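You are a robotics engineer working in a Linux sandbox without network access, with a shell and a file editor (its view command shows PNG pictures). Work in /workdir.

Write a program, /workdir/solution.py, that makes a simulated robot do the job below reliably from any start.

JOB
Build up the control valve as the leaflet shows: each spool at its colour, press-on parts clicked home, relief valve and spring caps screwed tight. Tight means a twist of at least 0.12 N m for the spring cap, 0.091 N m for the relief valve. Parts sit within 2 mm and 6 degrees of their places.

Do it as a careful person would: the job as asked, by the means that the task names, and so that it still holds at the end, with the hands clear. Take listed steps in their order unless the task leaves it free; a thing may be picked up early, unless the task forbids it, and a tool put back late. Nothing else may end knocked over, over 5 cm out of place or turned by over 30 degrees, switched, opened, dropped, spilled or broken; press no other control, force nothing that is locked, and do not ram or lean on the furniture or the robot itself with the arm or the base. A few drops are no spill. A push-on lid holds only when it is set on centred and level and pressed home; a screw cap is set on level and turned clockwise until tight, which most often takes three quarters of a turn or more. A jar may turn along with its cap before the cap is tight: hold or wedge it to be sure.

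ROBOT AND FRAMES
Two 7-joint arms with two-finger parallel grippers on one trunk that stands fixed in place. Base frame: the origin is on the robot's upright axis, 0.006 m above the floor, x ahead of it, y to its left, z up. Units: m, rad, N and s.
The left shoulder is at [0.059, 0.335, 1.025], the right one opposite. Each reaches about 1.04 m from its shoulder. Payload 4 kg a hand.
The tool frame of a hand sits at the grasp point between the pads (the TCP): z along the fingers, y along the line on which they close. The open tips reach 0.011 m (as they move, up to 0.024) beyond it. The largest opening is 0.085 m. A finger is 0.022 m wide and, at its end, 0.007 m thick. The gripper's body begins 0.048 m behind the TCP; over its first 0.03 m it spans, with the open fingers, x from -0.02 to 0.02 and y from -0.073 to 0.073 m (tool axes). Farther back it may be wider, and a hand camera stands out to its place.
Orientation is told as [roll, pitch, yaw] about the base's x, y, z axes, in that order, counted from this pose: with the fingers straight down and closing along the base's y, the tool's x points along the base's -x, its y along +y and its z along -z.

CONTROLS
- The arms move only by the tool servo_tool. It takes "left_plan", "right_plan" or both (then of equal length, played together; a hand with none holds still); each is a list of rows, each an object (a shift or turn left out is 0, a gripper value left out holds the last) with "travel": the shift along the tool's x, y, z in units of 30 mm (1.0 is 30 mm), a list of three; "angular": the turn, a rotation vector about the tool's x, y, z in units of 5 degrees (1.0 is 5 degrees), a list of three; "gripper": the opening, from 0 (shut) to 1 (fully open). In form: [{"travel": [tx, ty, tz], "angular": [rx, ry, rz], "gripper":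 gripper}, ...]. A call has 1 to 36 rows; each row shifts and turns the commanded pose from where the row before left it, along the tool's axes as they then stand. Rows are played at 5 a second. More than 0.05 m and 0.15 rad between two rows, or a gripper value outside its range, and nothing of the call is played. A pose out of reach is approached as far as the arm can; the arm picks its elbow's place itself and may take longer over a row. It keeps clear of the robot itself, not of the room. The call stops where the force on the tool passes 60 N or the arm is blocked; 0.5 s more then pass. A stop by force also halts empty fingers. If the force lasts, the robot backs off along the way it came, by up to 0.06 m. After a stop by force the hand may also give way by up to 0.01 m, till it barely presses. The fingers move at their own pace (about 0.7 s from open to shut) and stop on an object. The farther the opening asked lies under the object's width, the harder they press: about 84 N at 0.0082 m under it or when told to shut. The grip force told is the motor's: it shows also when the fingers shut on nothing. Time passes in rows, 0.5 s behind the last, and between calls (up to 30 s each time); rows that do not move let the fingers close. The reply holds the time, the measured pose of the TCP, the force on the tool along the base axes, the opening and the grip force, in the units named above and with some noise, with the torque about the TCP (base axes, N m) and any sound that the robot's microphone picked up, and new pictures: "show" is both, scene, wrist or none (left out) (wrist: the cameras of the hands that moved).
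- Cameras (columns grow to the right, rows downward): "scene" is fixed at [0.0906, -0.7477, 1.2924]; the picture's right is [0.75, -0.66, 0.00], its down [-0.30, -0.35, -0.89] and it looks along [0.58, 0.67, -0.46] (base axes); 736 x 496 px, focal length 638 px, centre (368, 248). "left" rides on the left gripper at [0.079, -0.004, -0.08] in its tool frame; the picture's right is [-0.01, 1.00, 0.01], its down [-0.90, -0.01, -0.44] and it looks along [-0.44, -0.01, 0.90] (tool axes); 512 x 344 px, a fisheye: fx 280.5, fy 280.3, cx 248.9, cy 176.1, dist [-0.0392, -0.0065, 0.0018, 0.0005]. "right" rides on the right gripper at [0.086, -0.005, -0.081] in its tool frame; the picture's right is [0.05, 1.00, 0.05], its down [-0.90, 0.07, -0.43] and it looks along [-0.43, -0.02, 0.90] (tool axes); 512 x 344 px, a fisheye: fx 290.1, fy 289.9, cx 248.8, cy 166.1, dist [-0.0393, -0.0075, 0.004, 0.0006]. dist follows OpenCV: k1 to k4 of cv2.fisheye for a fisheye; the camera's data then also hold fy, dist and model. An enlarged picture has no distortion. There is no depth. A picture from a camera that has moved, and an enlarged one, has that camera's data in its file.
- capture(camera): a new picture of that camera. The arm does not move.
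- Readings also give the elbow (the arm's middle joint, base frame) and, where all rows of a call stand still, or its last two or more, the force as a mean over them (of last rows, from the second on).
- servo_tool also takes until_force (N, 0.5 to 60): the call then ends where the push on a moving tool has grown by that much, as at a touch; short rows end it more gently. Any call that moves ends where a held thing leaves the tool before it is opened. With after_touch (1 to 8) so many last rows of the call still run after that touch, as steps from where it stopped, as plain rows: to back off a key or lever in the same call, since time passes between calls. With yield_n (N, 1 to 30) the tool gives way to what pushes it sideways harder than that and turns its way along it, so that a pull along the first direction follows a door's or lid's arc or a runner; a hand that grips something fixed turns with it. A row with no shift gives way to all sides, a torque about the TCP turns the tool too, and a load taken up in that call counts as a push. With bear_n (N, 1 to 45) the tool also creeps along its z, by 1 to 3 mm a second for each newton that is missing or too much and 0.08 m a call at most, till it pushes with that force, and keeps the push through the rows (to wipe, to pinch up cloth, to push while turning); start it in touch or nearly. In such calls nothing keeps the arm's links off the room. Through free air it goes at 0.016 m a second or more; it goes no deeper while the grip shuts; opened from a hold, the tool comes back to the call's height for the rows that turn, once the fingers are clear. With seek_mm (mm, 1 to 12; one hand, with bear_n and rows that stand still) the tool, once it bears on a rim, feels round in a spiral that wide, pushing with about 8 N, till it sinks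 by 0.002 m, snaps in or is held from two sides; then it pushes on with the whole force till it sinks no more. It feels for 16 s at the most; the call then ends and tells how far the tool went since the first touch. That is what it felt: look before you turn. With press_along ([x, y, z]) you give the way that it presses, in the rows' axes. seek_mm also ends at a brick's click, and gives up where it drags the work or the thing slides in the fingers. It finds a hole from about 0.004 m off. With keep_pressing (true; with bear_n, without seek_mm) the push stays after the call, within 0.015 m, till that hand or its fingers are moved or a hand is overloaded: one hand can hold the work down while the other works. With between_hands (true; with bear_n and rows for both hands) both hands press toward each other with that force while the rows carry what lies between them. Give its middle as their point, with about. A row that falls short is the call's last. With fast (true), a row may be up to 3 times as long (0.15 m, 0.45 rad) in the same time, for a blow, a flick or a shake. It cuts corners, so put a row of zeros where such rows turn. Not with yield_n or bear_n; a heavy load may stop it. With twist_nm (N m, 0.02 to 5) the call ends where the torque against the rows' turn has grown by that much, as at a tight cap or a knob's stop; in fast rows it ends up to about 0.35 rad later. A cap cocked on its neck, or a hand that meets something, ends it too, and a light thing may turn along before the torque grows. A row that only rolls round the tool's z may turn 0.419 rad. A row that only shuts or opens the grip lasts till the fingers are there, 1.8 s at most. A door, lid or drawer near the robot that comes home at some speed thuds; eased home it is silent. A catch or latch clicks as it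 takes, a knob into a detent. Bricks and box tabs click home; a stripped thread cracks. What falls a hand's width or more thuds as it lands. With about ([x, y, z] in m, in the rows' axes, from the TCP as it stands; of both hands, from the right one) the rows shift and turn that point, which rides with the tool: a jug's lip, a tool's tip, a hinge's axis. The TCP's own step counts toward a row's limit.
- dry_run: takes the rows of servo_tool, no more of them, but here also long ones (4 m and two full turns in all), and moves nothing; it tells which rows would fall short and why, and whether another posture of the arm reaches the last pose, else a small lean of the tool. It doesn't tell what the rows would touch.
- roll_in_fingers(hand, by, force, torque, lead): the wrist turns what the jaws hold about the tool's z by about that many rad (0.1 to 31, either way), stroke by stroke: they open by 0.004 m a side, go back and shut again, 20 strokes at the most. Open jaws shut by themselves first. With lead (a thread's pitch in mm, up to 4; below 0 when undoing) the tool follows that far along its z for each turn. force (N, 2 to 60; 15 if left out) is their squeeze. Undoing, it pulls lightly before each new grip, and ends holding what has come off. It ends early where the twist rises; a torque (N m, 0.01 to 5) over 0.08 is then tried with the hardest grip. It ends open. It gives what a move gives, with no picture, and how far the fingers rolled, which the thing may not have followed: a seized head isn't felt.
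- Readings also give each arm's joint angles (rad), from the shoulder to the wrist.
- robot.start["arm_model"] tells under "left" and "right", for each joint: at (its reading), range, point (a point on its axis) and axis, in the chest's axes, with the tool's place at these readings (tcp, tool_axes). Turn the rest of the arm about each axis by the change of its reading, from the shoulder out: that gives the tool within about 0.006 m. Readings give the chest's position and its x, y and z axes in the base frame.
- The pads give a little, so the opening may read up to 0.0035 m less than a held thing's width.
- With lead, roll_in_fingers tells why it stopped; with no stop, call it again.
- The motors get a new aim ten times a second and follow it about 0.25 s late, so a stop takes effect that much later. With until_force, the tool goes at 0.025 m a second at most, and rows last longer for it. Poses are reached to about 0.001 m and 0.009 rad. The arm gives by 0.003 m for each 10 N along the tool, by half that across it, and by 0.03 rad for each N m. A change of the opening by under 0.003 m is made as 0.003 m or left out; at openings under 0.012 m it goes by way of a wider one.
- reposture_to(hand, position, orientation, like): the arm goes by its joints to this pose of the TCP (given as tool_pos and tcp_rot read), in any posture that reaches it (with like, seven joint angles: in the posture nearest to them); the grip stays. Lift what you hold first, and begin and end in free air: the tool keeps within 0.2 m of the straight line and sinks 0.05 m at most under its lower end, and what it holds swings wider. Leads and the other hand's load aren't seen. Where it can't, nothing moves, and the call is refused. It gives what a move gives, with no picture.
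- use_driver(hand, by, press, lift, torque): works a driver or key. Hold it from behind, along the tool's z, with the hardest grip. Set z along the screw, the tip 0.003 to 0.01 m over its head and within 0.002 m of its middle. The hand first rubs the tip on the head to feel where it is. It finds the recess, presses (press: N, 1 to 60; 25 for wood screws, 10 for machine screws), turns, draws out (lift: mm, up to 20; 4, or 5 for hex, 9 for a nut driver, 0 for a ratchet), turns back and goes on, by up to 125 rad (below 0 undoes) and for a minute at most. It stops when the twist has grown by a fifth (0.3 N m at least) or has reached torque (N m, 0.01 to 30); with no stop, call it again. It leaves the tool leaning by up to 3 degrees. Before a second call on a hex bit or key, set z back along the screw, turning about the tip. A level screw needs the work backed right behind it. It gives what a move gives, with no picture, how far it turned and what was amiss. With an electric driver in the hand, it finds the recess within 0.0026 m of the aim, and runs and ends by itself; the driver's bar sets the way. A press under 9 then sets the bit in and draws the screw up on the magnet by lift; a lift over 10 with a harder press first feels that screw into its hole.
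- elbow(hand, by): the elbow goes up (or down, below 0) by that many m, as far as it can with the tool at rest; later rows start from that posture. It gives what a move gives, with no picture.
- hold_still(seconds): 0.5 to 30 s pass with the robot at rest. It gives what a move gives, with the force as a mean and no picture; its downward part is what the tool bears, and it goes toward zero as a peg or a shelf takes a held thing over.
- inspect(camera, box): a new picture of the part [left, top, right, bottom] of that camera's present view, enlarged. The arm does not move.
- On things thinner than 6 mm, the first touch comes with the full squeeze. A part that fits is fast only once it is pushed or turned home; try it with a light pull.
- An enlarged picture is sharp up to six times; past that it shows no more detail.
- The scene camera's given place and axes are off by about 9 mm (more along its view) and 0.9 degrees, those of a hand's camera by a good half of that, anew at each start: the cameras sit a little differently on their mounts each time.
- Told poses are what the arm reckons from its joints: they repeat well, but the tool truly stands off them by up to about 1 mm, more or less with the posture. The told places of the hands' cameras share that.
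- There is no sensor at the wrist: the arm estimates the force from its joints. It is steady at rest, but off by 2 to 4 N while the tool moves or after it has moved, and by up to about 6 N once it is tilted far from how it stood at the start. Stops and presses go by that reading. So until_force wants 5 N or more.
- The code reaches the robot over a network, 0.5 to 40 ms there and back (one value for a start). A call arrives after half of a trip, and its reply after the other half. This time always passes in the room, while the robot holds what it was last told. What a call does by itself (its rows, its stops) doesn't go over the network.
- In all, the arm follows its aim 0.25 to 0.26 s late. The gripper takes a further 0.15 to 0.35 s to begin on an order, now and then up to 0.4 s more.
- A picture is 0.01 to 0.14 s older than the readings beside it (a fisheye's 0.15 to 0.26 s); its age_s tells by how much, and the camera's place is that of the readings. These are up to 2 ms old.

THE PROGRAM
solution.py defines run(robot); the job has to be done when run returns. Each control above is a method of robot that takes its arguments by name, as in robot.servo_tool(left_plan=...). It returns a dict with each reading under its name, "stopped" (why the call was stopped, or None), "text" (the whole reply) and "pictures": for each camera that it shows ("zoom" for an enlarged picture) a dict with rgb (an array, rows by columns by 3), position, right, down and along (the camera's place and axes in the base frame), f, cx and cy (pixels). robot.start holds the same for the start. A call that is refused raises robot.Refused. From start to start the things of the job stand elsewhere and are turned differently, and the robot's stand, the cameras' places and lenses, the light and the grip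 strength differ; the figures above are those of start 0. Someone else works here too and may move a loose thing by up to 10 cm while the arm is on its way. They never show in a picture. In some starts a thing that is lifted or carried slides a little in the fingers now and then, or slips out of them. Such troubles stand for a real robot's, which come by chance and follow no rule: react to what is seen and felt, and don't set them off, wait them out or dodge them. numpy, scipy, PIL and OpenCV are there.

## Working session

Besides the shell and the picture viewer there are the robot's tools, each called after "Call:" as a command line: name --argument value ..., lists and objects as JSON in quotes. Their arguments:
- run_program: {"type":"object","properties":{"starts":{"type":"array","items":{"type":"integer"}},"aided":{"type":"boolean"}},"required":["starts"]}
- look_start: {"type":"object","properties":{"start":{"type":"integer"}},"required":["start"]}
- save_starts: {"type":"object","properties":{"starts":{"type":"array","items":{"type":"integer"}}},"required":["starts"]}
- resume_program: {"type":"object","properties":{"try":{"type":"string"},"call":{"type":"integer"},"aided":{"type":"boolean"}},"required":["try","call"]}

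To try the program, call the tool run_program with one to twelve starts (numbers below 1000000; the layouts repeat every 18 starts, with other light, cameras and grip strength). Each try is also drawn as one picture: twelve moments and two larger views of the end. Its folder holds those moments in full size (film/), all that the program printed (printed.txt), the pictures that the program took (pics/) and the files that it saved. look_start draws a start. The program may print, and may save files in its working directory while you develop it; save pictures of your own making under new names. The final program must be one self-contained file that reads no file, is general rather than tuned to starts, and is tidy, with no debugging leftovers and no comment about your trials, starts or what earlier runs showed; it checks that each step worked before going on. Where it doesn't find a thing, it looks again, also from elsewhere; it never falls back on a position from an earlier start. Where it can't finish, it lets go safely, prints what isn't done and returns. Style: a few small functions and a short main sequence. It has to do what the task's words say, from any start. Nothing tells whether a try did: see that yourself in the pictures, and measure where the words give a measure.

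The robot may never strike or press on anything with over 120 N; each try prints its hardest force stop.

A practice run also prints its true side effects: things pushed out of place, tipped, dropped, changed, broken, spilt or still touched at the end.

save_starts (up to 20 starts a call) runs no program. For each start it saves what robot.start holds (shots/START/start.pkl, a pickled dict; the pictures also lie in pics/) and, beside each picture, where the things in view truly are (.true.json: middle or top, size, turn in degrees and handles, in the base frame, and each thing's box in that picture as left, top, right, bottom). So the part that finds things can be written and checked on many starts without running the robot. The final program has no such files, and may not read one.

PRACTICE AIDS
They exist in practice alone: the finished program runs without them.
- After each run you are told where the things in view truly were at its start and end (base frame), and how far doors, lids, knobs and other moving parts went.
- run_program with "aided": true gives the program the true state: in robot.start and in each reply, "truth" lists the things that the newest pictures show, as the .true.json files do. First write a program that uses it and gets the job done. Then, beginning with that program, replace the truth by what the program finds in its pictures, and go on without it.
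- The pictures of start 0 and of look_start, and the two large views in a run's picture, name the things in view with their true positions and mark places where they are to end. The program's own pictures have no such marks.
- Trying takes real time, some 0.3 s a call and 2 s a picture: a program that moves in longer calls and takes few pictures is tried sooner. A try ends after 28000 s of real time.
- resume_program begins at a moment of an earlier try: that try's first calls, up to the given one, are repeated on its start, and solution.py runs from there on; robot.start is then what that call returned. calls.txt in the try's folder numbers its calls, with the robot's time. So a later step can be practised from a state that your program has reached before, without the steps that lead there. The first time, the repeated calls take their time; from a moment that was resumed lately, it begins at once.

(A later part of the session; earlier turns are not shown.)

```bash
cd /workdir && cat src/e_parts.py src/f_bench.py
```

```text
# ---------------------------------------------------------------- the loose parts

@dataclass(frozen=True)
class Kind:
    """A round part. Its profile, from the foot up, and its further edges are (height, radius) pairs."""
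    name: str
    tint: str
    profile: tuple
    grip: tuple             # the heights between which the pads take it
    rings: tuple = ()
    marks: tuple = ()       # where a groove or knurl tells its top
    contrast: float = 1.0   # the least contrast of these
    squeeze: float = 0.0035

    @property
    def length(self):
        return self.profile[-1][0]

    @property
    def radius(self):
        return max(radius for _, radius in self.profile)

    def radius_at(self, heights):
        return np.interp(heights, *zip(*self.profile), left=0, right=0)


PLUG = Kind("port plug", "pale", ((0, 7.8), (8.2, 8.2), (8.2, 10.9), (10.4, 10.9), (10.4, 7), (22.2, 7), (23, 6.2)),
            grip=(13.5, 22.2))
RELIEF = Kind("relief valve", "grey", ((0, 7), (22, 7), (22, 9), (33.6, 9), (33.6, 13.4), (47.6, 13.4), (47.6, 5), (64, 5)),
              grip=(37, 47.6), squeeze=0.007)
TAMPER = Kind("tamper cap", "orange", ((0, 8.9), (18.6, 8.9), (20, 7.5)), grip=(6, 18.6), rings=((0, 5.3), (14.8, 8.9)))
SEAL = Kind("seal", "green", ((0, 11.8), (10, 11.8)), grip=(4, 10), rings=((0, 8.3), (10, 8.3)),
            marks=((10, 10.1),), contrast=0.025)
SPOOL = Kind("spool", "grey", ((0, 7.5), (91.8, 7.5), (91.8, 10.3), (97.8, 10.3), (97.8, 5.9), (131, 5.9), (132, 4.9)),
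             grip=(104, 131), squeeze=0.008)
SPRING = Kind("spring", "dark", ((0, 8.8), (24.8, 9.1), (25.8, 8.4)), grip=(10, 24.8), rings=((0, 6.9), (25.8, 6.9)))
RETAINER = Kind("retainer", "amber", ((0, 9.9), (11.3, 9.9), (12.1, 9.2)), grip=(3, 11.3), rings=((0, 6.2),))
CAP = Kind("spring cap", "grey", ((0, 18.4), (60, 18.4), (61.4, 17)), grip=(30, 60), rings=((0, 15.6), (57.3, 18.4)),
           marks=((45, 18.4), (48, 18.4), (51, 18.4), (54, 18.4)), contrast=0.009, squeeze=0.008)
KINDS = PLUG, RELIEF, TAMPER, SEAL, SPOOL, SPRING, RETAINER, CAP


@dataclass(eq=False)
class Part:
    """`axis` points from the part's foot to its top; `mm` is the length of one mm of its kind."""
    kind: Kind
    middle: np.ndarray
    axis: np.ndarray
    mm: float
    colour: str = ""

    def along(self, height):
        return self.middle + self.axis * (height - self.kind.length / 2) * self.mm

    def frame(self, toward):
        front = unit(toward - (toward @ self.axis) * self.axis)
        return np.array([front, np.cross(self.axis, front), self.axis])

    def ring(self, height, radius):
        return self.along(height) + radius * self.mm * CIRCLE @ self.frame(np.eye(3)[np.argmin(abs(self.axis))])

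    def solids(self):
        return [np.vstack(pair) for pair in itertools.pairwise(self.ring(*step) for step in self.kind.profile)]

    def resting(self, spot, axis):
        """The same part as it would rest on that spot."""
        rise = self.kind.length / 2 if abs(axis[2]) > 0.5 else self.kind.radius
        return replace(self, middle=spot + rise * self.mm * UP, axis=axis)

    def outline(self, eye):
        """Points on the edges that show from `eye`, and the edges' directions there."""
        frame = self.frame(eye - self.middle)
        eye = frame @ (eye - self.along(0)) / self.mm
        kind = self.kind
        points = [CIRCLE * radius + z * UP for z, radius in kind.profile + kind.rings]
        runs = [np.cross(UP, CIRCLE)] * len(points)
        heights = np.arange(0.7, kind.length - 1, 1.5)
        radii = kind.radius_at(heights)
        forward = np.minimum(radii / eye[0], 1)
        points += [np.c_[radii * forward, side * radii * np.sqrt(1 - forward ** 2), heights] for side in (-1, 1)]
        runs += [np.tile(UP, (len(line), 1)) for line in points[len(runs):]]
        points, runs = np.vstack(points), np.vstack(runs)
        rays = points + (eye - points) / np.linalg.norm(eye) * np.geomspace(0.6, 60, 14)[:, None, None]
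        hidden = np.any(np.hypot(rays[..., 0], rays[..., 1]) < kind.radius_at(rays[..., 2]) - 0.1, 0)
        return self.along(0) + self.mm * points[~hidden] @ frame, runs[~hidden] @ frame


def fit_edges(views, part, ground, shifts=np.eye(3)[:2], span=0.004):
    """Shifts the part, and turns it if it lies, till its edges are those of the pictures; also tells how well."""
    spin = UP * (abs(part.axis[2]) < 0.5)
    steps = np.array(list(itertools.product((0, -1, 1, -2, 2), repeat=len(shifts) + int(spin[2]))))
    lever = max(part.kind.length / 2, part.kind.radius) * part.mm
    for step in span / 2 ** np.arange(1, np.log2(span / 0.0001)):
        moves = step * steps[:, :len(shifts)] @ np.array(shifts)
        turns = Rotation.from_rotvec(step / lever * steps[:, -1:] * spin).as_matrix()
        strengths = []
        for view in views:
            points, runs = part.outline(view.place)
            shown = view.shows(points) & ~ground.hides(points, view.place)
            points = (points[shown] - part.middle) @ turns.transpose(0, 2, 1) + part.middle + moves[:, None]
            strengths.append(view.edges(points, runs[shown] @ turns.transpose(0, 2, 1), 0.5 * step))
        strengths = np.hstack(strengths)
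        best = np.argmax(strengths.sum(1))
        part = replace(part, middle=part.middle + moves[best], axis=turns[best] @ part.axis)
    return part, strengths[best].sum() / (len(strengths[best]) + 10)


def fit_tint(views, part, span):
    """Shifts the part to where its tint fills its outline and ends there; also tells how well."""
    half = int((span + np.hypot(part.kind.length / 2, part.kind.radius) * part.mm * 1.3) / CELL) + 3
    line = np.arange(-half, half + 1) * CELL
    grid = level_grid(line, line, 0) + part.middle
    corners, scores = np.vstack(part.solids()), 0
    for view in views:
        rays = corners - view.place
        shadow = view.place + rays * (part.middle[2] - view.place[2]) / rays[:, 2:]
        inside = np.float32(filled(grid.shape[:2], [(shadow - grid[0, 0])[:, 1::-1] / CELL]))
        core, rim = cv2.erode(inside, None), cv2.dilate(inside, None) - inside
        tint = np.where(view.shows(grid), view.within(view.tints[part.kind.tint], grid), 0.3)
        scores = scores + cv2.filter2D(tint, -1, core / core.sum() - rim / rim.sum()) / len(views)
    scores[np.linalg.norm(grid - part.middle, axis=-1) > span] = -1
    best = np.unravel_index(np.argmax(cv2.blur(scores, (3, 3))), scores.shape)
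    return replace(part, middle=grid[best]), scores[best]


def marking(views, part):
    """From -1 to 1: whether the part's groove or knurl shows where it should."""
    found = []
    for view, (height, radius) in itertools.product(views, part.kind.marks):
        points = part.ring(height, radius)
        facing = part.axis if height == part.kind.length else (points - part.along(height)) / (radius * part.mm)
        shown = view.shows(points) & (facing @ unit(view.place - part.along(height)) > 0.3)
        found += list(view.detail(points)[shown])
    return np.tanh(np.log(np.mean(found) / part.kind.contrast + 0.01)) if len(found) > 10 else 0.0


def paint_at(views, points):
    """The spool colour that these points have, if any."""
    seen = np.vstack([view.colours(points)[view.shows(points)] for view in views] + [np.zeros(3)])
    count, name = max((mask.sum(), name) for name, mask in paints(seen).items())
    return name if count > 0.2 * len(seen) else ""


def identify(views, spot, mm, ground, kinds):
    """The part that rests at this spot, on whichever face, or None."""
    near = level_grid(np.arange(-5, 6) * CELL, np.arange(-5, 6) * CELL, 0.008) + spot
    views = [view for view in views if view.shows(spot) and not ground.hides(near[5], view.place)[5]]
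    found = []
    for kind in kinds:
        if not any(view.within(view.tints[kind.tint], near).mean() > 0.2 for view in views):
            continue
        part, span = Part(kind, spot, UP, mm), max(0.008, 0.3 * kind.length * mm)
        lying = [fit_tint(views, part.resting(spot, axis), span) for axis in CIRCLE[:20:1 if kind.length > 30 else 2]]
        for part, fill in (fit_tint(views, part.resting(spot, UP), span), max(lying, key=lambda fit: fit[1])):
            for way in (1, -1) * int(fill > 0.25):
                fitted, edges = fit_edges(views, replace(part, axis=way * part.axis), ground)
                found.append((edges + 0.3 * fill + 0.06 * marking(views, fitted) + 0.02 * fitted.axis[2], fitted))
    log('identify', spot[:2], len(views), *[f"| {f[1].kind.name} {f[1].axis[2]:.0f} {f[0]:.2f}" for f in sorted(found, key=lambda f: -f[0])[:3]])  #DBG
    score, part = max(found, key=lambda fit: fit[0], default=(0, None))
    if score < 0.55:
        return None
    return replace(part, colour=paint_at(views, part.ring(95, 9))) if part.kind is SPOOL else part


# ---------------------------------------------------------------- the bench

MAP_X, MAP_Y = np.arange(0.1, 1.15, CELL), np.arange(-0.75, 0.75, CELL)
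RACK = np.array([(-100, 100), (-22, 22), (0, 69)])
SLOTS = np.outer([-1.5, -0.5, 0.5, 1.5], [49.85, 0, 0])


def cells(points):
    return (points[..., :2] - [MAP_X[0], MAP_Y[0]]) / CELL


class Ground:
    """A map of heights."""

    def __init__(self, heights, solids=()):
        tops = np.zeros((len(MAP_X), len(MAP_Y)), np.float32)
        for solid in sorted(solids, key=lambda solid: solid[:, 2].max()):
            cv2.fillConvexPoly(tops, cv2.convexHull(np.int32(cells(solid)[:, ::-1] * 16)), solid[:, 2].max(), shift=4)
        self.heights = np.maximum(tops, np.float32(heights))

    def under(self, points):
        i, j = np.moveaxis(np.int64(cells(points) + 0.5), -1, 0)
        return self.heights[i.clip(0, len(MAP_X) - 1), j.clip(0, len(MAP_Y) - 1)]

    def clearance(self, points):
        return np.min(points[..., 2] - self.under(points))

    def widened(self, margin):
        size = 2 * round(margin / CELL) + 1
        return Ground(cv2.dilate(self.heights, cv2.getStructuringElement(cv2.MORPH_ELLIPSE, (size, size))))

    def hides(self, points, eye):
        rays = points + (eye - points) * np.linspace(0.005, 0.5, 30)[:, None, None]
        return np.any(rays[..., 2] < self.under(rays) - 0.002, 0)


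def share(views, tint, z, solids=()):
    """For each cell of the map at that height: in what share of the pictures it has this tint; NaN if in none."""
    grid, seen, tinted = level_grid(MAP_X, MAP_Y, z), 0, 0
    for view in views:
        free = view.free & ~ndimage.binary_dilation(view.cover(solids), iterations=2)
        state = view.within(free * (1 + np.uint8(view.tints[tint])), grid)
        seen, tinted = seen + (state > 0), tinted + (state > 1)
    return tinted / np.where(seen, seen, np.nan)


def find_rack(light, table, mm):
    """The rack, by its top in a map of what is light."""
    fits = []
    for yaw in np.radians(np.arange(0, 180, 2)):
        outline = Body(np.zeros(3), yaw, mm).at(corners(RACK))[:, 1::-1] / CELL + 70
        inside = np.float32(filled((141, 141), [outline]))
        rim = cv2.dilate(inside, None, iterations=4) - inside
        inside -= cv2.erode(inside, None, iterations=5)
        _, score, _, (j, i) = cv2.minMaxLoc(cv2.filter2D(light, -1, inside / inside.sum() - 1.2 * rim / rim.sum()))
        fits.append((score, yaw, MAP_X[i], MAP_Y[j]))
    score, yaw, x, y = max(fits)
    log('rack', np.array([score, yaw, x, y]))  #DBG
    if score < 0.25:
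        raise Trouble("the rack does not show")
    return Body(np.array([x, y, table]), yaw, mm)


def racked(views, slot, mm, ground):
    """The spool or relief valve that stands in this slot, or None."""
    spool, as_spool = fit_edges(views, Part(SPOOL, slot + 70.2 * mm * UP, UP, mm), ground)
    valve, as_valve = fit_edges(views, Part(RELIEF, slot + 74 * mm * UP, UP, mm), ground)
    spool.colour = paint_at(views, np.vstack([spool.ring(97.8, 8.5), spool.ring(95, 9.5)]))
    log('slot', spool.colour, round(as_spool, 2), round(as_valve, 2), (spool.middle - slot)[:2], (valve.middle - slot)[:2])  #DBG
    if spool.colour and as_spool > max(as_valve, 0.25):
        return spool
    return valve if as_valve > 0.3 else None


def hull(mask):
    return filled(mask.shape, [np.argwhere(mask)[:, ::-1]])


def furniture(covered):
    """Heights of the large things: the leaflet leans back from its foot, the others stand upright."""
    heights = np.zeros(covered.shape)
    for _, mask in blobs(covered, 250, np.inf):
        mask = hull(mask)
        depth = ndimage.maximum_filter1d(np.cumsum(mask, 0), 41, axis=1) * CELL
        heights = np.maximum(heights, mask * (np.minimum(2.3 * depth, 0.27) if mask.sum() > 4000 else 0.27))
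    return heights


class Bench:
    """What is known of the bench: the fixed things, the loose parts and the parts already fitted."""

    def __init__(self, body):
        self.body, self.mm = body, body.mm
        self.table = body.origin[2] - 105 * body.mm
        self.loose, self.fitted = [], []

    def chart(self, views, kinds):
        """Maps it all anew from pictures taken from high above, looking for parts of these kinds."""
        wood = share(views, "wood", self.table) > 0.5
        self.top = ndimage.binary_erosion(hull(max((mask for _, mask in blobs(wood, 500, np.inf)), key=np.sum)), iterations=2)
        light = np.nan_to_num(share(views, "light", self.table + RACK[2, 1] * self.mm), nan=1)
        rack = find_rack(np.float32(np.where(self.top, light, 1)), self.table, self.mm)
        self.blocks = self.body.solids() + [rack.at(corners(RACK))]
        self.fixed = Ground(self.table, self.blocks)
        self.loose = list(filter(None, (racked(views, slot, self.mm, self.fixed) for slot in rack.at(SLOTS))))
        for limit in (0.25, 0.45, 0.7):
            missing = [kind for kind in KINDS if kinds.count(kind) > sum(part.kind is kind for part in self.loose)]
            for (j, i), _ in blobs(self.covered(views, limit), 20, 2000):
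                part = identify(views, np.array([MAP_X[round(i)], MAP_Y[round(j)], self.table]), self.mm, self.fixed, missing)
                if part and all(np.linalg.norm(part.middle - other.middle) > 0.012 for other in self.loose):
                    self.loose.append(part)
        self.scenery = Ground(self.table + furniture(self.covered(views, 0.25)), self.blocks)

    def covered(self, views, limit):
        """Where something not yet known covers the bench top."""
        known = self.blocks + [solid for part in self.loose + self.fitted for solid in part.solids()]
        mask = self.top & (share(views, "wood", self.table + 0.005, known) < limit)
        mask = ndimage.binary_opening(ndimage.binary_fill_holes(ndimage.binary_closing(mask)), iterations=2)
        for _, large in blobs(mask, 4000, np.inf):
            mask |= np.maximum.accumulate(large)
        return mask

    def ground(self, without=()):
        """The heights of everything but these parts."""
        parts = [part for part in self.loose + self.fitted if part not in without]
        return Ground(self.scenery.heights, [solid for part in parts for solid in part.solids()])

    def rise(self, part):
        """How far the part has to be lifted to be free of the rack or body that it stands in."""
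        return max(0.0, self.fixed.under(part.middle) - part.along(0)[2]) + 0.02

    def free_spots(self, without):
        """The roomiest spot in each of several parts of the bench top."""
        room = ndimage.distance_transform_edt(self.top & (self.ground(without).heights < self.table + 0.002)) * CELL
        grid = level_grid(MAP_X, MAP_Y, self.table)
        for x, y in ((0.46, -0.08), (0.46, 0.08), (0.55, -0.25), (0.55, 0.25), (0.66, -0.42), (0.66, 0.42)):
            merit = np.minimum(room, 0.1) - 3 * np.linalg.norm(grid - [x, y, self.table], axis=-1) ** 2 - (room < 0.04)
            yield grid.reshape(-1, 3)[np.argmax(merit)]
```

```bash
cd /workdir && cat src/g_plan.py src/h_seat.py tmp/f1.py dev/build.sh dev/log.sh
```

```text
# ---------------------------------------------------------------- choosing grasps and ways

RELAY = 3.0     # the cost of setting a part down and taking it anew


@dataclass(frozen=True, eq=False)
class Hold:
    """How a part sits in the fingers: its middle and axis in the tool's axes."""
    middle: np.ndarray
    axis: np.ndarray
    lean: float
    width: float
    cost: float


@dataclass
class Grasp:
    """A way for a hand to take a part where it is, or to leave it there from `fall` above."""
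    part: Part
    hand: Hand
    hold: Hold
    yaw: float
    tilt: float
    opening: float
    fall: float
    cost: float

    def pose(self, lift=0.0):
        angles = tilted(self.yaw, self.tilt)
        return self.hand.pose(self.part.middle - attitude(angles) @ self.hold.middle + (self.fall + lift) * UP, angles)


@functools.cache
def holds(kind, mm):
    """Holds across the part at every lean, with the pads' corners clear of the bench, and holds end to end."""
    (low, high), length, radius = np.array(kind.grip) * mm, kind.length * mm, kind.radius * mm
    found = []
    for lean in np.radians(np.arange(-175, 181, 5)):
        axis = np.array([np.sin(lean), 0, -np.cos(lean)])
        way = 1 if axis[2] < 0.01 else -1
        sine, _, cosine = abs(axis)
        outward = np.array([np.copysign(cosine, way * axis[0]), 0, sine])
        width = 2 * mm * kind.radius_at(kind.length / 2 + way * (np.mean(kind.grip) - kind.length / 2))
        centred = min(0.008, (high - low) / 2) * sine + PAD * cosine
        for beyond in {centred, min(centred, radius - 0.0025 if sine > 0.1 else 1)}:
            spare = 2 * PAD * cosine - beyond
            corner = min(low, high - 0.005 - (spare * sine / cosine if spare > 0 else -spare * cosine / sine))
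            middle = outward * (PAD * cosine - beyond) + way * axis * (length / 2 - corner - PAD * sine)
            found.append(Hold(middle + tip_length(width) * UP, axis, lean, width, 200 * (centred - beyond)))
        if kind not in (SPOOL, RELIEF):
            middle = (tip_length(length) - radius / 3) * UP
            found += [Hold(middle, np.array([0, side, 0]), lean, length, 2.0) for side in (-1, 1)]
    return found


def margins(ground):
    return [ground.widened(margin) for margin in (0.002, 0.006, 0.014)]


def grasps(hands, part, grounds, floor, rise, easy_tilt=0.6):
    """For each hand and hold, the best grasp at which the hand has room and can rise straight up."""
    best = {}
    count = 24 if abs(part.axis[2]) > 0.9 else 4
    for yaw in np.arctan2(part.axis[1], part.axis[0]) + np.arange(count) * TURN / count:
        ahead, aside = heading(yaw) @ part.axis, heading(yaw + np.pi / 2) @ part.axis
        pitch = np.arctan2(ahead, part.axis[2] + abs(aside))
        for hold in holds(part.kind, part.mm):
            tilt = wrap(hold.lean + pitch)
            if abs(aside - hold.axis[1]) > 0.05 or not -0.7 < tilt < 1.1:
                continue
            axes = attitude(tilted(yaw, tilt))
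            place = part.middle - axes @ hold.middle
            fall = max(0, floor + 0.0015 - place[2] - np.min(hand_points(hold.width) @ axes[2]))
            for slack, cost in ((0.016, 0), (0.008, 0.7)):
                opening = min(hold.width + slack, OPEN)
                points = place + fall * UP + hand_points(opening) @ axes.T
                tight, snug, roomy = (ground.clearance(points) - 0.001 for ground in grounds)
                if tight < 0 or fall > 0.007:
                    continue
                cost += hold.cost + (tilt / easy_tilt) ** 2 + 2.5 * (snug < 0) + 0.6 * (roomy < 0) + 400 * fall
                for hand in hands:
                    strain = hand.strain(place + max(rise, 0.01 - roomy) * UP, axes) + hand.strain(place, axes)
                    total = cost + strain / 2 + 0.05 * abs(yaw % TURN - hand.aim[1][0])
                    if total < (best[hand, hold].cost if (hand, hold) in best else np.inf):
                        best[hand, hold] = Grasp(part, hand, hold, yaw, tilt, opening, fall, total)
                if roomy >= 0:
                    break
    return best


def cheapest(takes, leaves):
    pairs = [(take.cost + leaves[key].cost, take, leaves[key]) for key, take in takes.items() if key in leaves and not take.fall]
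    return min(pairs, key=lambda pair: pair[0], default=(np.inf, None, None))


def rests(bench, hands, part):
    """The grasps at free spots of the bench, for each way in which the part could rest there."""
    grounds = margins(bench.ground([part]))
    axes = [UP] * (part.kind not in (SPOOL, RELIEF)) + list(CIRCLE[::5]) * int(part.axis[2] < 0.9)
    return [grasps(hands, part.resting(spot, axis), grounds, bench.table, 0.03)
            for spot in bench.free_spots([part]) for axis in axes]


def next_move(bench, hands, parts, seat):
    """How to take which of these parts and where to leave it: in its seat, or at a rest on the way there."""
    leaves = grasps(hands, seat.part(bench.body, seat.rest), margins(bench.ground(seat.stack(bench))), 0, seat.rise(bench), 0.35)
    sources = [grasps(hands, part, margins(bench.ground([part])), bench.table, bench.rise(part)) for part in parts]
    move = min((cheapest(takes, leaves) for takes in sources), key=lambda move: move[0])
    if move[0] > RELAY + 0.5:
        relays = rests(bench, hands, min(parts, key=lambda part: part.axis[2]))
        for relay in relays * 3:
            to_go = RELAY + cheapest(relay, leaves)[0]
            for key, grasp in relay.items():
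                if grasp.cost + to_go < (leaves[key].cost if key in leaves else np.inf):
                    leaves[key] = replace(grasp, cost=grasp.cost + to_go)
        move = min((cheapest(takes, leaves) for takes in sources), key=lambda move: move[0])
    if move[0] == np.inf:
        raise Trouble("no hand can take it there")
    log('MOVE', parts[0].kind.name, move[1].hand.side, f'cost {move[0]:.1f} lean {np.degrees(move[1].hold.lean):.0f}', *[f'| {g.part.middle.round(3)} ax {g.part.axis.round(1)} yaw {g.yaw % TURN:.2f} tilt {np.degrees(g.tilt):.0f} c {g.cost:.1f} fall {g.fall*1000:.0f} open {(g.opening-g.hold.width)*1000:.0f}' for g in move[1:]])  #DBG
    return move[1:]


def clear_way(hand, goal, points, ground):
    """The lowest way to the goal on which these points of the tool keep well clear: up, across and down."""
    line = [hand.aim, *between(hand.aim, goal)]
    fine = [hand.aim, *between(hand.aim, goal, 0.01, 0.07)]
    roomy = ground.widened(0.014)

    def raised(poses, level):
        return [hand.within_reach(np.maximum(place, [-1, -1, level]), angles) for place, angles in poses]

    for level in np.arange(min(hand.aim[0][2], goal[0][2]), 1.25, 0.01):
        if all(roomy.clearance(place + points @ attitude(angles).T) > 0.012 for place, angles in raised(fine, level)):
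            across = raised(line, level)
            up, down = between(hand.aim, across[0], 0.025), between(across[-1], goal, 0.025)
            return up + across + across[-1:] * (2 * (len(down) > 1)) + down
    raise Trouble("there is no clear way")


# ---------------------------------------------------------------- the leaflet

@dataclass
class Seat:
    """A part's place on the body, and the heights of its foot where it enters, is let go and is home."""
    kind: Kind
    where: np.ndarray
    entry: float
    rest: float
    home: float
    clicks: bool = False
    twist: float = 0.0
    colour: str = ""

    def __str__(self):
        return f"{self.colour} {self.kind.name}".strip()

    def part(self, body, foot):
        return Part(self.kind, body.at(self.where + (foot + self.kind.length / 2) * UP), UP, body.mm, self.colour)

    def stack(self, bench):
        """The parts already fitted at the same place."""
        return [part for part in bench.fitted if np.linalg.norm((part.middle - bench.body.at(self.where))[:2]) < 0.01]

    def rise(self, bench):
        """How far above its rest the part has to come in from."""
        return bench.ground().under(bench.body.at(self.where)) - bench.body.at(self.rest * UP)[2] + 0.013


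def leaflet(colours):
    """The seats in the leaflet's order; `colours` are those of the bores' marks."""
    bores, colours = BORES[::-1], colours[::-1]
    return [*(Seat(PLUG, port, 0, -7, -8.2, clicks=True) for port in PORTS[::-1]),
            Seat(RELIEF, RELIEF_PORT, 0, -28.3, -33.6, twist=0.091),
            Seat(TAMPER, RELIEF_PORT, 30.2, 15.3, 14.1, clicks=True),
            *(Seat(SEAL, bore, 8.5, 7, 0, clicks=True) for bore in bores),
            *(Seat(SPOOL, bore, 10, -81.8, -81.8, colour=colour) for bore, colour in zip(bores, colours)),
            *(Seat(SPRING, bore, 50.2, 16, 16) for bore in bores),
            *(Seat(RETAINER, bore, 50.2, 43.2, 42, clicks=True) for bore in bores),
            *(Seat(CAP, bore, 8.5, 5.7, 0.3, twist=0.12) for bore in bores[[1, 0, 2]])]


def run(robot):
    robot=Spy(robot)
    hands=[Hand(robot,s) for s in ('right','left')]
    def park(h): h.go(h.shoulder+[0.3,0.27*h.sign,0.03],tilted(h.sign*1.6))
    for h in hands:
        h.read(robot.reposture_to(hand=h.side,position=list(h.shoulder+[0.3,0.27*h.sign,0.03]),orientation=[0,0,1.6*h.sign],like=[-0.73,0.15,0,1.6,0,1.4,2.27])); h.aim=h.place,h.angles
    def overlook(h,x,y,z=0.74):
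        P=np.array([x,y,z]); d=P-h.shoulder; a=tilted(np.arctan2(d[1],d[0])+np.pi,0.3)
        h.go(h.within_reach(P+0.45*UP-attitude(a)@h.camera_place,attitude(a)),a,settle=True,width=OPEN)
        return h.picture(P,0.3)
    guess=spot_body([overlook(hands[0],0.55,-0.05)]); log(guess)
    out={}
    for h in hands:
        vs=[]; target=guess.at([-20,29,0]); d=target-h.shoulder; az=np.arctan2(d[1],d[0])
        for spin,aside,height in ((2.2,0,0.08),(1.1,-0.08,0.18),(0,0,0.08),(-1.1,0.08,0.18),(-2.2,0,0.12)):
            yaw=az+np.pi-h.sign*spin
            h.go(h.within_reach(target+0.04*heading(yaw)+aside*heading(yaw-h.sign*np.pi/2)+height*UP,DOWN),tilted(yaw),settle=True)
            vs.append(h.picture(target,0.13))
        body=guess
        for doubt in (15,6,3): body,h.mount=adjust(vs,body,doubt)
        spot=min((body.at([-30,29,0]),body.at([-28,126,0])),key=lambda p:np.linalg.norm(p-h.shoulder))
        h.go(h.within_reach(spot+0.09*UP,DOWN),tilted(body.yaw-h.sign*np.pi/2),width=0)
        h.go(spot+0.045*UP,settle=True)
        h.touch(-0.045*UP)
        top=h.place[2]-tip_length(0)
        h.go(h.within_reach(spot+0.12*UP,DOWN),width=0.085)
        body,h.mount=adjust(vs,body,3,top)
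        out[h.side]=(body.origin,body.yaw,body.mm,h.mount,[])
        for x,y in ((0.5,0.12),(0.77,0.12),(0.77,0.38),(0.5,0.38)):
            overlook(h,x,y*h.sign); out[h.side][4].append(DBG['calls'])
        park(h)
    pickle.dump(out,open('cal.pkl','wb'))
#!/bin/bash
# build.sh [extra file] : debug build
cd /workdir; cat src/*.py $1 > solution.py; python3 -m py_compile solution.py
#!/bin/bash
sed -e 's/stopped in row \([0-9]*\) ([a-z]* hand): /STOP\1 /; s/; the commanded pose.*//; s/the force on the tool changed by as much as was asked/force/; s/the [a-z]* tool went since the first touch/went/' $1/log.txt | cut -c1-${2:-260}
```

```bash
cd /workdir && cat dev/lib.py dev/film.py tmp/t11.py tmp/t13.py; cat tmp/x.py tmp/e7.py tmp/e8.py tmp/e9.py
```

```text
import glob,pickle,sys,os,json,time
sys.path.insert(0,'/workdir/dev')
from mont import mont
exec(compile(''.join(open(f).read() for f in sorted(glob.glob('/workdir/src/*.py'))),'sol','exec'))
np.set_printoptions(precision=4, suppress=True, linewidth=200)
def load(f): return pickle.load(open(f,'rb'))
def told_mount(start,side):
    S=load(f'/workdir/shots/{start}/start.pkl'); c=S['pictures'][side]; A=Rotation.from_euler('xyz',S[side+'_tcp_rot']).as_matrix()@DOWN
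    return (np.array(c['position'])-S[side+'_tool_pos'])@A, np.array([c[w] for w in ('right','down','along')])@A
def lv(f,m=None,width=0.085,side=None):
    p=load(f)
    if p['rgb'] is None: p['rgb']=cv2.imread(f[:-3]+'png')[...,::-1].copy()
    side=p.get('side',side)
    if 'place' not in p:
        cp,ca=told_mount(int(f.split('_start')[1].split('/')[0]),side)
        p['axes']=np.array([p[w] for w in ('right','down','along')]).T@ca; p['place']=np.array(p['position'])-p['axes']@cp; p['width']=width
    if m is None: m=p.get('mount',np.zeros(6))
    if isinstance(m,dict): m=m[side]
    v=View(p,m,[p['place']+corners(b)@p['axes'].T for b in finger_boxes(max(p['width']-0.002,0))]); v.side=side; v.truth=p.get('truth'); v.file=f; v.tcp=p['place']; v.axes=p['axes']; v.width=p['width']
    return v
KIND={'port plug':PLUG,'relief valve':RELIEF,'tamper cap':TAMPER,'spool seal':SEAL,'centring spring':SPRING,'spring retainer':RETAINER,'spring cap':CAP}
def kind_of(n): return SPOOL if 'collared' in n else KIND.get(n)
def overlay(v,part,size=380,text='',pad=1.25):
    pts=part.outline(v.place)[0]; px=v.pixels(pts); c=(px.max(0)+px.min(0))/2; r=max((px.max(0)-px.min(0)).max()/2*pad,8); k=size/2/r
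    M=np.array([[k,0,size/2-k*c[0]],[0,k,size/2-k*c[1]]])
    im=cv2.warpAffine(v.rgb[...,::-1].copy(),M,(size,size),flags=cv2.INTER_CUBIC)
    m=cv2.warpAffine(np.uint8(v.free),M,(size,size),borderValue=1); im[cv2.morphologyEx(m,cv2.MORPH_GRADIENT,np.ones((2,2),np.uint8))>0]=(0,255,0)
    for p,s in zip(px,v.shows(pts)):
        q=M@[*p,1]; cv2.circle(im,(int(q[0]*16),int(q[1]*16)),16,(255,0,255) if s else (0,255,255),-1,cv2.LINE_AA,4)
    for i,t in enumerate(text.split('\n')): cv2.putText(im,t,(3,13+14*i),0,0.42,(255,255,0),1)
    return im
def old_survey(st):
    if st in (0,4):
        d=f'/workdir/runs/011_start{st}/'; cal=load(d+'cal.pkl'); M={s:cal[s][3] for s in cal}
        return [lv(f,M) for f in sorted(glob.glob(d+'c0*.pkl'))[:8]]
    d=glob.glob(f'/workdir/runs/00[67]_start{st}/')[0]
    return [lv(d+f'v{i}.pkl',side='right' if load(d+f'v{i}.pkl')['position'][1]<0 else 'left') for i in range(8)]
def survey_data(d):
    cal=load(d+'/cal.pkl'); M={s:cal[s][3] for s in cal}
    views=[lv(f'{d}/c{n:04d}.pkl',M) for s in cal for n in cal[s][4]]
    body=Body(*[(cal['left'][i]+cal['right'][i])/2 for i in range(3)])
    T={}
    for f in glob.glob(d+'/c0*.pkl'):
        for t in load(f)['truth'] or []:
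            if kind_of(t['name']): T[tuple(t['centre'])]=t
    parts=[]
    for t in T.values():
        p=Part(kind_of(t['name']),np.array(t['centre']),UP if t['tilt']<30 else -UP if t['tilt']>150 else heading(np.radians(t['yaw'])),body.mm); p.name=t['name']
        if all(np.linalg.norm(p.middle-q.middle)>0.005 for q in parts): parts.append(p)
    return views,body,parts
def surveys(): return [d[:-8] for d in sorted(glob.glob('/workdir/runs/02[1-2]_start*/cal.pkl'))+['/workdir/runs/020_start6/cal.pkl']]
class FakeRobot:
    def __init__(s,st=0): s.start=load(f'/workdir/shots/{st}/start.pkl')
    def capture(s,camera): return s.start
def fake_hands():
    H=[Hand(FakeRobot(),s) for s in ('right','left')]
    for h in H: h.aim=h.pose(*h.parking)
    return H
def load_bench(d):
    D=load(d+'/bench.pkl'); B=Bench(Body(*D['body'])); B.top=D['top']; B.blocks=D['blocks']; B.fixed=Ground(B.table,B.blocks); B.scenery=Ground(D['scenery'])
    B.loose=[Part([k for k in KINDS if k.name==n][0],m,a,B.mm,c) for n,m,a,c in D['loose']]; return B
import sys,glob; sys.path.insert(0,'/workdir/dev')
from mont import mont
d=sys.argv[1].rstrip('/')+'/'
lo=int(sys.argv[2]) if len(sys.argv)>2 else 0; hi=int(sys.argv[3]) if len(sys.argv)>3 else 9999
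cols=int(sys.argv[4]) if len(sys.argv)>4 else 5
fs=sorted([f for f in glob.glob(d+'[cs][0-9]*.png') if lo<=int(f.split('/')[-1][1:5])<=hi],key=lambda f:f.split('/')[-1][1:])
mont(fs,'/workdir/tmp/m.png',cols,1500//cols,1500//cols); print(len(fs))
exec(open('/workdir/dev/lib.py').read())
ALL=[PLUG]*2+[RELIEF,TAMPER]+[SEAL,SPOOL,SPRING,RETAINER,CAP]*3
L=[]
if '-v' not in sys.argv: log=lambda *a: L.append(' '.join(map(str,a)))
ims=[]
for d in surveys():
    if sys.argv[1:] and d.split('start')[1] not in sys.argv[1:]: continue
    L.clear(); V,b,P=survey_data(d); B=Bench(b); t0=time.time(); B.chart(V,ALL); print('==',d[-8:],len(B.loose),[sum(p.kind is k for p in B.loose) for k in KINDS],'time',round(time.time()-t0,1))
    sc=[float(l.split('|')[1].split()[-1]) for l in L if '|' in l]
    print('  ',sorted(sc),[l.split('[')[0] for l in L if l.startswith('slot')],L[:1])
    for p in P:
        q=min(B.loose,key=lambda q:np.linalg.norm(q.middle-p.middle)); e=np.linalg.norm(q.middle-p.middle)
        if q.kind is not p.kind or e>0.003 or abs(q.axis@p.axis)<0.99 or q.axis[2]<-0.5 or q.colour not in p.name: print('   WRONG',p.name,p.middle,q.kind.name,q.colour,q.axis,round(e*1000,1))
    im=cv2.applyColorMap(np.uint8(255*np.sqrt((B.ground().heights-B.table).clip(0,0.27)/0.27)),cv2.COLORMAP_JET); im[~B.top]//=2; ims.append(im[::-1,::-1])
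    pickle.dump(dict(body=(b.origin,b.yaw,b.mm),top=B.top,blocks=B.blocks,scenery=B.scenery.heights,loose=[(p.kind.name,p.middle,p.axis,p.colour) for p in B.loose]),open(d+'/bench.pkl','wb'))
mont(ims,'/workdir/tmp/m.png',3,500,350)
exec(open('/workdir/dev/lib.py').read())
L=[]
log=lambda *a: L.append(' '.join(map(str,a)))
H=fake_hands()
for d in surveys():
    if sys.argv[1:] and d.split('start')[1] not in sys.argv[1:]: continue
    B=load_bench(d); t0=time.time(); out=[]
    for seat in leaflet(['blue','yellow','red']):
        s=seat.kind.name[-5:]+':'
        for i in range(6):
            parts=[p for p in B.loose if p.kind is seat.kind and p.colour==seat.colour]
            try: take,leave=next_move(B,H,parts,seat)
            except Trouble as e: print('  FAIL',seat,[(p.middle,p.axis) for p in parts]); B.loose.remove(parts[0]); break
            s+=f"{take.hand.side[0].upper()}{'e' if take.hold.axis[1] else ''}{np.degrees(take.tilt):.0f}/{np.degrees(leave.tilt):.0f}({take.cost:.1f}) "
            B.loose.remove(take.part)
            if B.fixed.under(leave.part.middle)>B.table+0.05: break
            B.loose.append(leave.part)
        B.fitted.append(seat.part(B.body,seat.home)); out.append(s)
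    print(d[-7:],round(time.time()-t0),''.join(out))

CAL={4:{'right':([0.58041,-0.03083,0.84594],-0.11478,0.0010813,[-0.00710315,-0.00440136,0.00636703,-0.00377459,-0.00331271,-0.00078533]),
        'left':([0.57936,-0.03013,0.84553],-0.11712,0.0010837,[0.00101348,0.00368744,-0.00185171,0.00315572,0.00092596,0.00054993])},
     0:{'right':([0.66364507,-0.07774893,0.83044057],0.07426,0.0009204,[-3.47291215e-03,-1.37886292e-03,4.87700681e-03,-2.01589998e-05,5.45773514e-03,7.64805874e-04]),
        'left':([0.66314349,-0.07860487,0.83213887],0.0610,0.0009268,[0.00271044,0.00255353,0.00513964,0.00439783,-0.00846984,-0.00640813])}}
def setup(robot,start,first=True):
    robot=Spy(robot)
    hands=[Hand(robot,s) for s in ('right','left')]
    for h in hands:
        c=CAL[start][h.side]; h.body=Body(np.array(c[0]),c[1],c[2]); h.mount=np.array(c[3])
        if first:
            h.read(robot.reposture_to(hand=h.side,position=list(h.shoulder+[0.3,0.27*h.sign,0.03]),orientation=[0,0,1.6*h.sign],like=[-0.73,0.15,0,1.6,0,1.4,2.27])); h.aim=h.place,h.angles
    return robot,*hands
def park(h):
    up(h,1.0); h.go(h.shoulder+[0.3,0.27*h.sign,0.03],(h.sign*1.6,0,0))
def up(h,z,**k): h.go(h.within_reach(np.array([*h.aim[0][:2],z]),attitude(*h.aim[1])),**k)
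def over(h,P,ang,z,**k): h.go(h.within_reach(np.array([P[0],P[1],z]),attitude(*ang)),ang,**k)
def pick(h,xy,ztip,yaw,w,z=0.95,squeeze=None):
    over(h,xy,(yaw,0,0),z,width=w+0.02)
    h.go(np.array([*xy,ztip+tip_length(w)+0.03]))
    h.go(np.array([*xy,ztip+tip_length(w)]),settle=True,step=0.015)
    h.grip(0 if squeeze is None else w-squeeze); say(h,'gripped')
    up(h,z,settle=True); say(h,'lifted'); h.picture((0.03,0.22),0.25)
def tr(name): 
    for t in DBG.get('truth',[]):
        if name in t['name']: log('   T',t['name'],t['centre'],t['foot_top_z'],t['tilt'],t['yaw'])
def sayall(h,tag):
    say(h,tag); log(h.reply['text'].split('chest axes')[-1][60:], {k:v for k,v in h.reply.items() if not k.startswith(('left','right','chest','text','pict','truth'))})
def tr(name,z=0.79):
    T=[t for t in DBG.get('truth',[]) if name in t['name'] and t['centre'][2]>z]
    for t in T: log('   T',t['name'],t['centre'],t['foot_top_z'],t['tilt'],t['yaw'])
def run(robot):
    robot,R,L=setup(robot,4,False); T=0.732; mm=0.001082
    h=R; w=h.width; P=h.place.copy()
    def turn(yaw,z,step=0.4):
        p,a=h.aim; ga=np.array([yaw,0,0]); gp=np.array([*P[:2],z]); n=int(abs(yaw-a[0])/step)+1
        rows=[]
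        if abs(a[1:]).max()>0: rows+=h.rows([(np.array([*P[:2],p[2]]),np.array([a[0],0,0]))])
        rows+=[{'angular':[0,0,np.degrees((a[0]-yaw)/n)/5],'travel':[0,0,(p[2]-z)/n/0.03]}]*n
        h.aim=gp,ga
        return rows
    g=lambda x:[{'gripper':x/OPEN}]
    def show(tag):
        say(h,tag); robot.capture(camera='right'); tr('spring cap')
        if h.reply['stopped']: log(h.reply['stopped'].replace(';',',')); h.aim=h.place,h.angles
    def torq(tag):
        a=[robot.hold_still(seconds=2)['right_wrist_torque'][2] for i in range(4)]; log(tag,a)
    z=P[2]; tot=0
    for i in range(7):
        h.play(g(w+0.006)+turn(5.7,z)+g(w-0.003)); say(h,'back')
        if i in (0,5): torq('free')
        h.play(turn(1.7,z-4/TURN*1.5*mm,0.4 if i<5 else 0.1),twist_nm=0.35); tot+=5.7-h.angles[0]; z=P[2]-tot/TURN*1.5*mm; show(f'fwd {tot:.2f}')
        if i in (0,5,6): torq('after')
    for i in range(8):
        h.play(turn(h.aim[1][0]-0.1,z,0.06)+[{}]*2); show('creep')
    torq('light')
    h.grip(0)
    for i in range(10):
        h.play(turn(h.aim[1][0]-0.1,z,0.06)+[{}]*2); show('creep')
    torq('hard')
    h.grip(w+0.006); show('open'); torq('open')
def tr(name,z=0.79):
    T=[t for t in DBG.get('truth',[]) if name in t['name'] and t['centre'][2]>z]
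    for t in T: log('   T',t['name'],t['centre'],t['foot_top_z'],t['tilt'],t['yaw'])
def run(robot):
    robot,R,L=setup(robot,4,False); T=0.732; mm=0.001082
    h=L; yaw=h.body.yaw+h.sign*np.pi/2
    for xy,bore,off in (((0.586,0.248),0,0.0025),((0.562,0.417),2,0)):
        pick(h,xy,T+12*mm,0.5,18.5*mm,z=0.97,squeeze=0.003)
        P=h.body.at(BORES[bore]+[0,0,50.2])+[off,0,0]; zg=12*mm+tip_length(18*mm)
        over(h,P,(yaw,0,0),0.97); h.go(P+(zg+0.004)*UP,settle=True); say(h,'above'); h.picture((0.03,0.2),0.25); tr('centring')
        log('zero at',P[2]+zg)
        h.touch(-0.048*UP); tr('centring')
        if h.place[2]>P[2]+zg-0.005: h.press(8,seek=4); h.touch(-0.04*UP)
        scene_zoom('pressed',P,0.05); tr('centring')
        h.grip(0.035); up(h,0.96,settle=True);  h.picture((0.03,0.05),0.25); tr('centring')
    park(L)
    h=R; yaw=h.body.yaw+h.sign*np.pi/2
    for xy,bore,off in (((0.467,-0.035),0,0.002),((0.396,-0.322),2,0)):
        pick(h,xy,T+3*mm,-0.2 if bore==0 else yaw,20*mm,z=0.97)
        P=h.body.at(BORES[bore]+[0,0,50.2])+[0,off,0]; zg=3*mm+tip_length(20*mm)
        over(h,P,(yaw,0,0),0.97); h.go(P+(zg+0.004)*UP,settle=True); say(h,'above'); h.picture((0.03,0.2),0.25); tr('retainer')
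        log('zero at',P[2]+zg)
        h.touch(-0.02*UP); tr('retainer')
        if h.place[2]>P[2]+zg-0.004: h.press(8,seek=4); h.touch(-0.02*UP)
        scene_zoom('pressed',P,0.05); tr('retainer')
        h.grip(0.035); h.go(P+0.032*UP,settle=True);  h.picture((0.03,0.15),0.25); tr('retainer')
        h.grip(0); h.touch(-0.02*UP)
        for f in (15,25,35,45):
            if 'heard' in h.reply: break
            h.press(f)
        scene_zoom('pressed',P,0.05); tr('retainer')
        up(h,0.97)
    # cap
    C=np.array([0.704,-0.218,0.752]); a=-heading(np.radians(82)); yaw=np.radians(262); t=np.radians(55)
    over(h,C,(yaw,0,0),0.95,width=0.07,settle=True); h.picture((0.03,-0.1),0.35)
    A=attitude(yaw,t); G=C+0.008*a-A[:,2]*0.008
    h.go(G+0.08*UP,(yaw,t,0)); h.go(G,settle=True,step=0.015); h.grip(0); say(h,'cap')
    up(h,0.85,settle=True); h.picture((0.03,0.25),0.35)
    S=np.array([0.5,-0.3,T+30.5*mm]); t2=t-np.pi/2; B=attitude(yaw,t2); G=S+0.008*UP-B[:,2]*0.008
    h.go(G+0.08*UP,(yaw,t2,0)); h.go(G+0.006*UP,settle=True); h.touch(-0.015*UP); scene_zoom('stood',S,0.12); tr('spring cap',0)
    h.grip(0.07); up(h,0.87); h.picture((0.03,0.0),0.35); tr('spring cap',0)
    yaw=h.body.yaw+h.sign*np.pi/2
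    pick(h,S[:2],T+40*mm,yaw,37*mm,z=1.0)
    P=h.body.at(BORES[2]+[0,0,8.5]); zg=40*mm+tip_length(37*mm)
    over(h,P,(yaw,0,0),1.0,settle=True); h.picture((0.03,0.1),0.35); h.go(P+(zg+0.012)*UP,settle=True,step=0.015); say(h,'above'); h.picture((0.03,0.1),0.35); tr('spring cap')
    log('zero at',P[2]+zg)
    h.touch(-0.03*UP); scene_zoom('on',P+0.03*UP,0.06); tr('spring cap')
    for i in range(2):
        h.read(robot.roll_in_fingers(hand=h.side,by=30,force=20,torque=0.2,lead=1.6)); say(h,'roll'); scene_zoom('rolled',P+0.03*UP,0.06); tr('spring cap')
        if h.reply['stopped']: break
    h.aim=h.place,h.angles
    up(h,0.98,settle=True);h.picture((0.03,0.0),0.35)
def tr(name,z=0.79):
    T=[t for t in DBG.get('truth',[]) if name in t['name'] and t['centre'][2]>z]
    for t in T: log('   T',t['name'],t['centre'],t['foot_top_z'],t['tilt'],t['yaw'])
def run(robot):
    robot,R,L=setup(robot,4,False); T=0.732; mm=0.001082
    h=R; yaw=h.body.yaw+h.sign*np.pi/2
    try: up(h,1.0,settle=True)
    except Trouble:
        log(h.reply['text'][-300:])
        for i in range(3):
            h.picture((0,-0.3),0.8); h.play([{}]*2); say(h,'wait')
        return
    P=h.body.at(BORES[2]+[0,0,8.5]); zg=40*mm+tip_length(37*mm)
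    over(h,P,(yaw,0,0),1.0,settle=True); h.picture((0.03,0.1),0.35); h.go(P+(zg+0.012)*UP,settle=True,step=0.015); say(h,'above'); h.picture((0.03,0.1),0.35); tr('spring cap')
    log('zero at',P[2]+zg)
    h.touch(-0.03*UP); scene_zoom('on',P+0.03*UP,0.06); tr('spring cap')
    for i in range(2):
        h.read(robot.roll_in_fingers(hand=h.side,by=30,force=20,torque=0.2,lead=1.6)); say(h,'roll'); scene_zoom('rolled',P+0.03*UP,0.06); tr('spring cap')
        if h.reply['stopped']: break
    h.aim=h.place,h.angles
    up(h,0.98,settle=True);h.picture((0.03,0.0),0.35)
def tr(name,z=0.79):
    T=[t for t in DBG.get('truth',[]) if name in t['name'] and t['centre'][2]>z]
    for t in T: log('   T',t['name'],t['centre'],t['foot_top_z'],t['tilt'],t['yaw'])
def run(robot):
    robot,R,L=setup(robot,4,False); T=0.732; mm=0.001082
    h=R; w=h.width; P=h.place.copy()
    def turn(yaw,z,step=0.4):
        p,a=h.aim; ga=np.array([yaw,0,0]); gp=np.array([*P[:2],z]); n=int(abs(yaw-a[0])/step)+1
        rows=[]
        if abs(a[1:]).max()>0: rows+=h.rows([(np.array([*P[:2],p[2]]),np.array([a[0],0,0]))])
        rows+=[{'angular':[0,0,np.degrees((a[0]-yaw)/n)/5],'travel':[0,0,(p[2]-z)/n/0.03]}]*n
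        h.aim=gp,ga
        return rows
    g=lambda x:[{'gripper':x/OPEN}]
    def show(tag):
        say(h,tag); robot.capture(camera='right'); tr('spring cap')
        if h.reply['stopped']: log(h.reply['stopped'].replace(';',',')); h.aim=h.place,h.angles
    def torq(tag):
        a=[robot.hold_still(seconds=2)['right_wrist_torque'][2] for i in range(4)]; log(tag,a)
    z=P[2]; tot=0
    for i in range(7):
        h.play(g(w+0.006)+turn(5.7,z)+g(w-0.003)); say(h,'back')
        if i in (0,5): torq('free')
        h.play(turn(1.7,z-4/TURN*1.5*mm,0.4 if i<5 else 0.1),twist_nm=0.35); tot+=5.7-h.angles[0]; z=P[2]-tot/TURN*1.5*mm; show(f'fwd {tot:.2f}')
        if i in (0,5,6): torq('after')
    for i in range(8):
        h.play(turn(h.aim[1][0]-0.1,z,0.06)+[{}]*2); show('creep')
    torq('light')
    h.grip(0)
    for i in range(10):
        h.play(turn(h.aim[1][0]-0.1,z,0.06)+[{}]*2); show('creep')
    torq('hard')
    h.grip(w+0.006); show('open'); torq('open')
```

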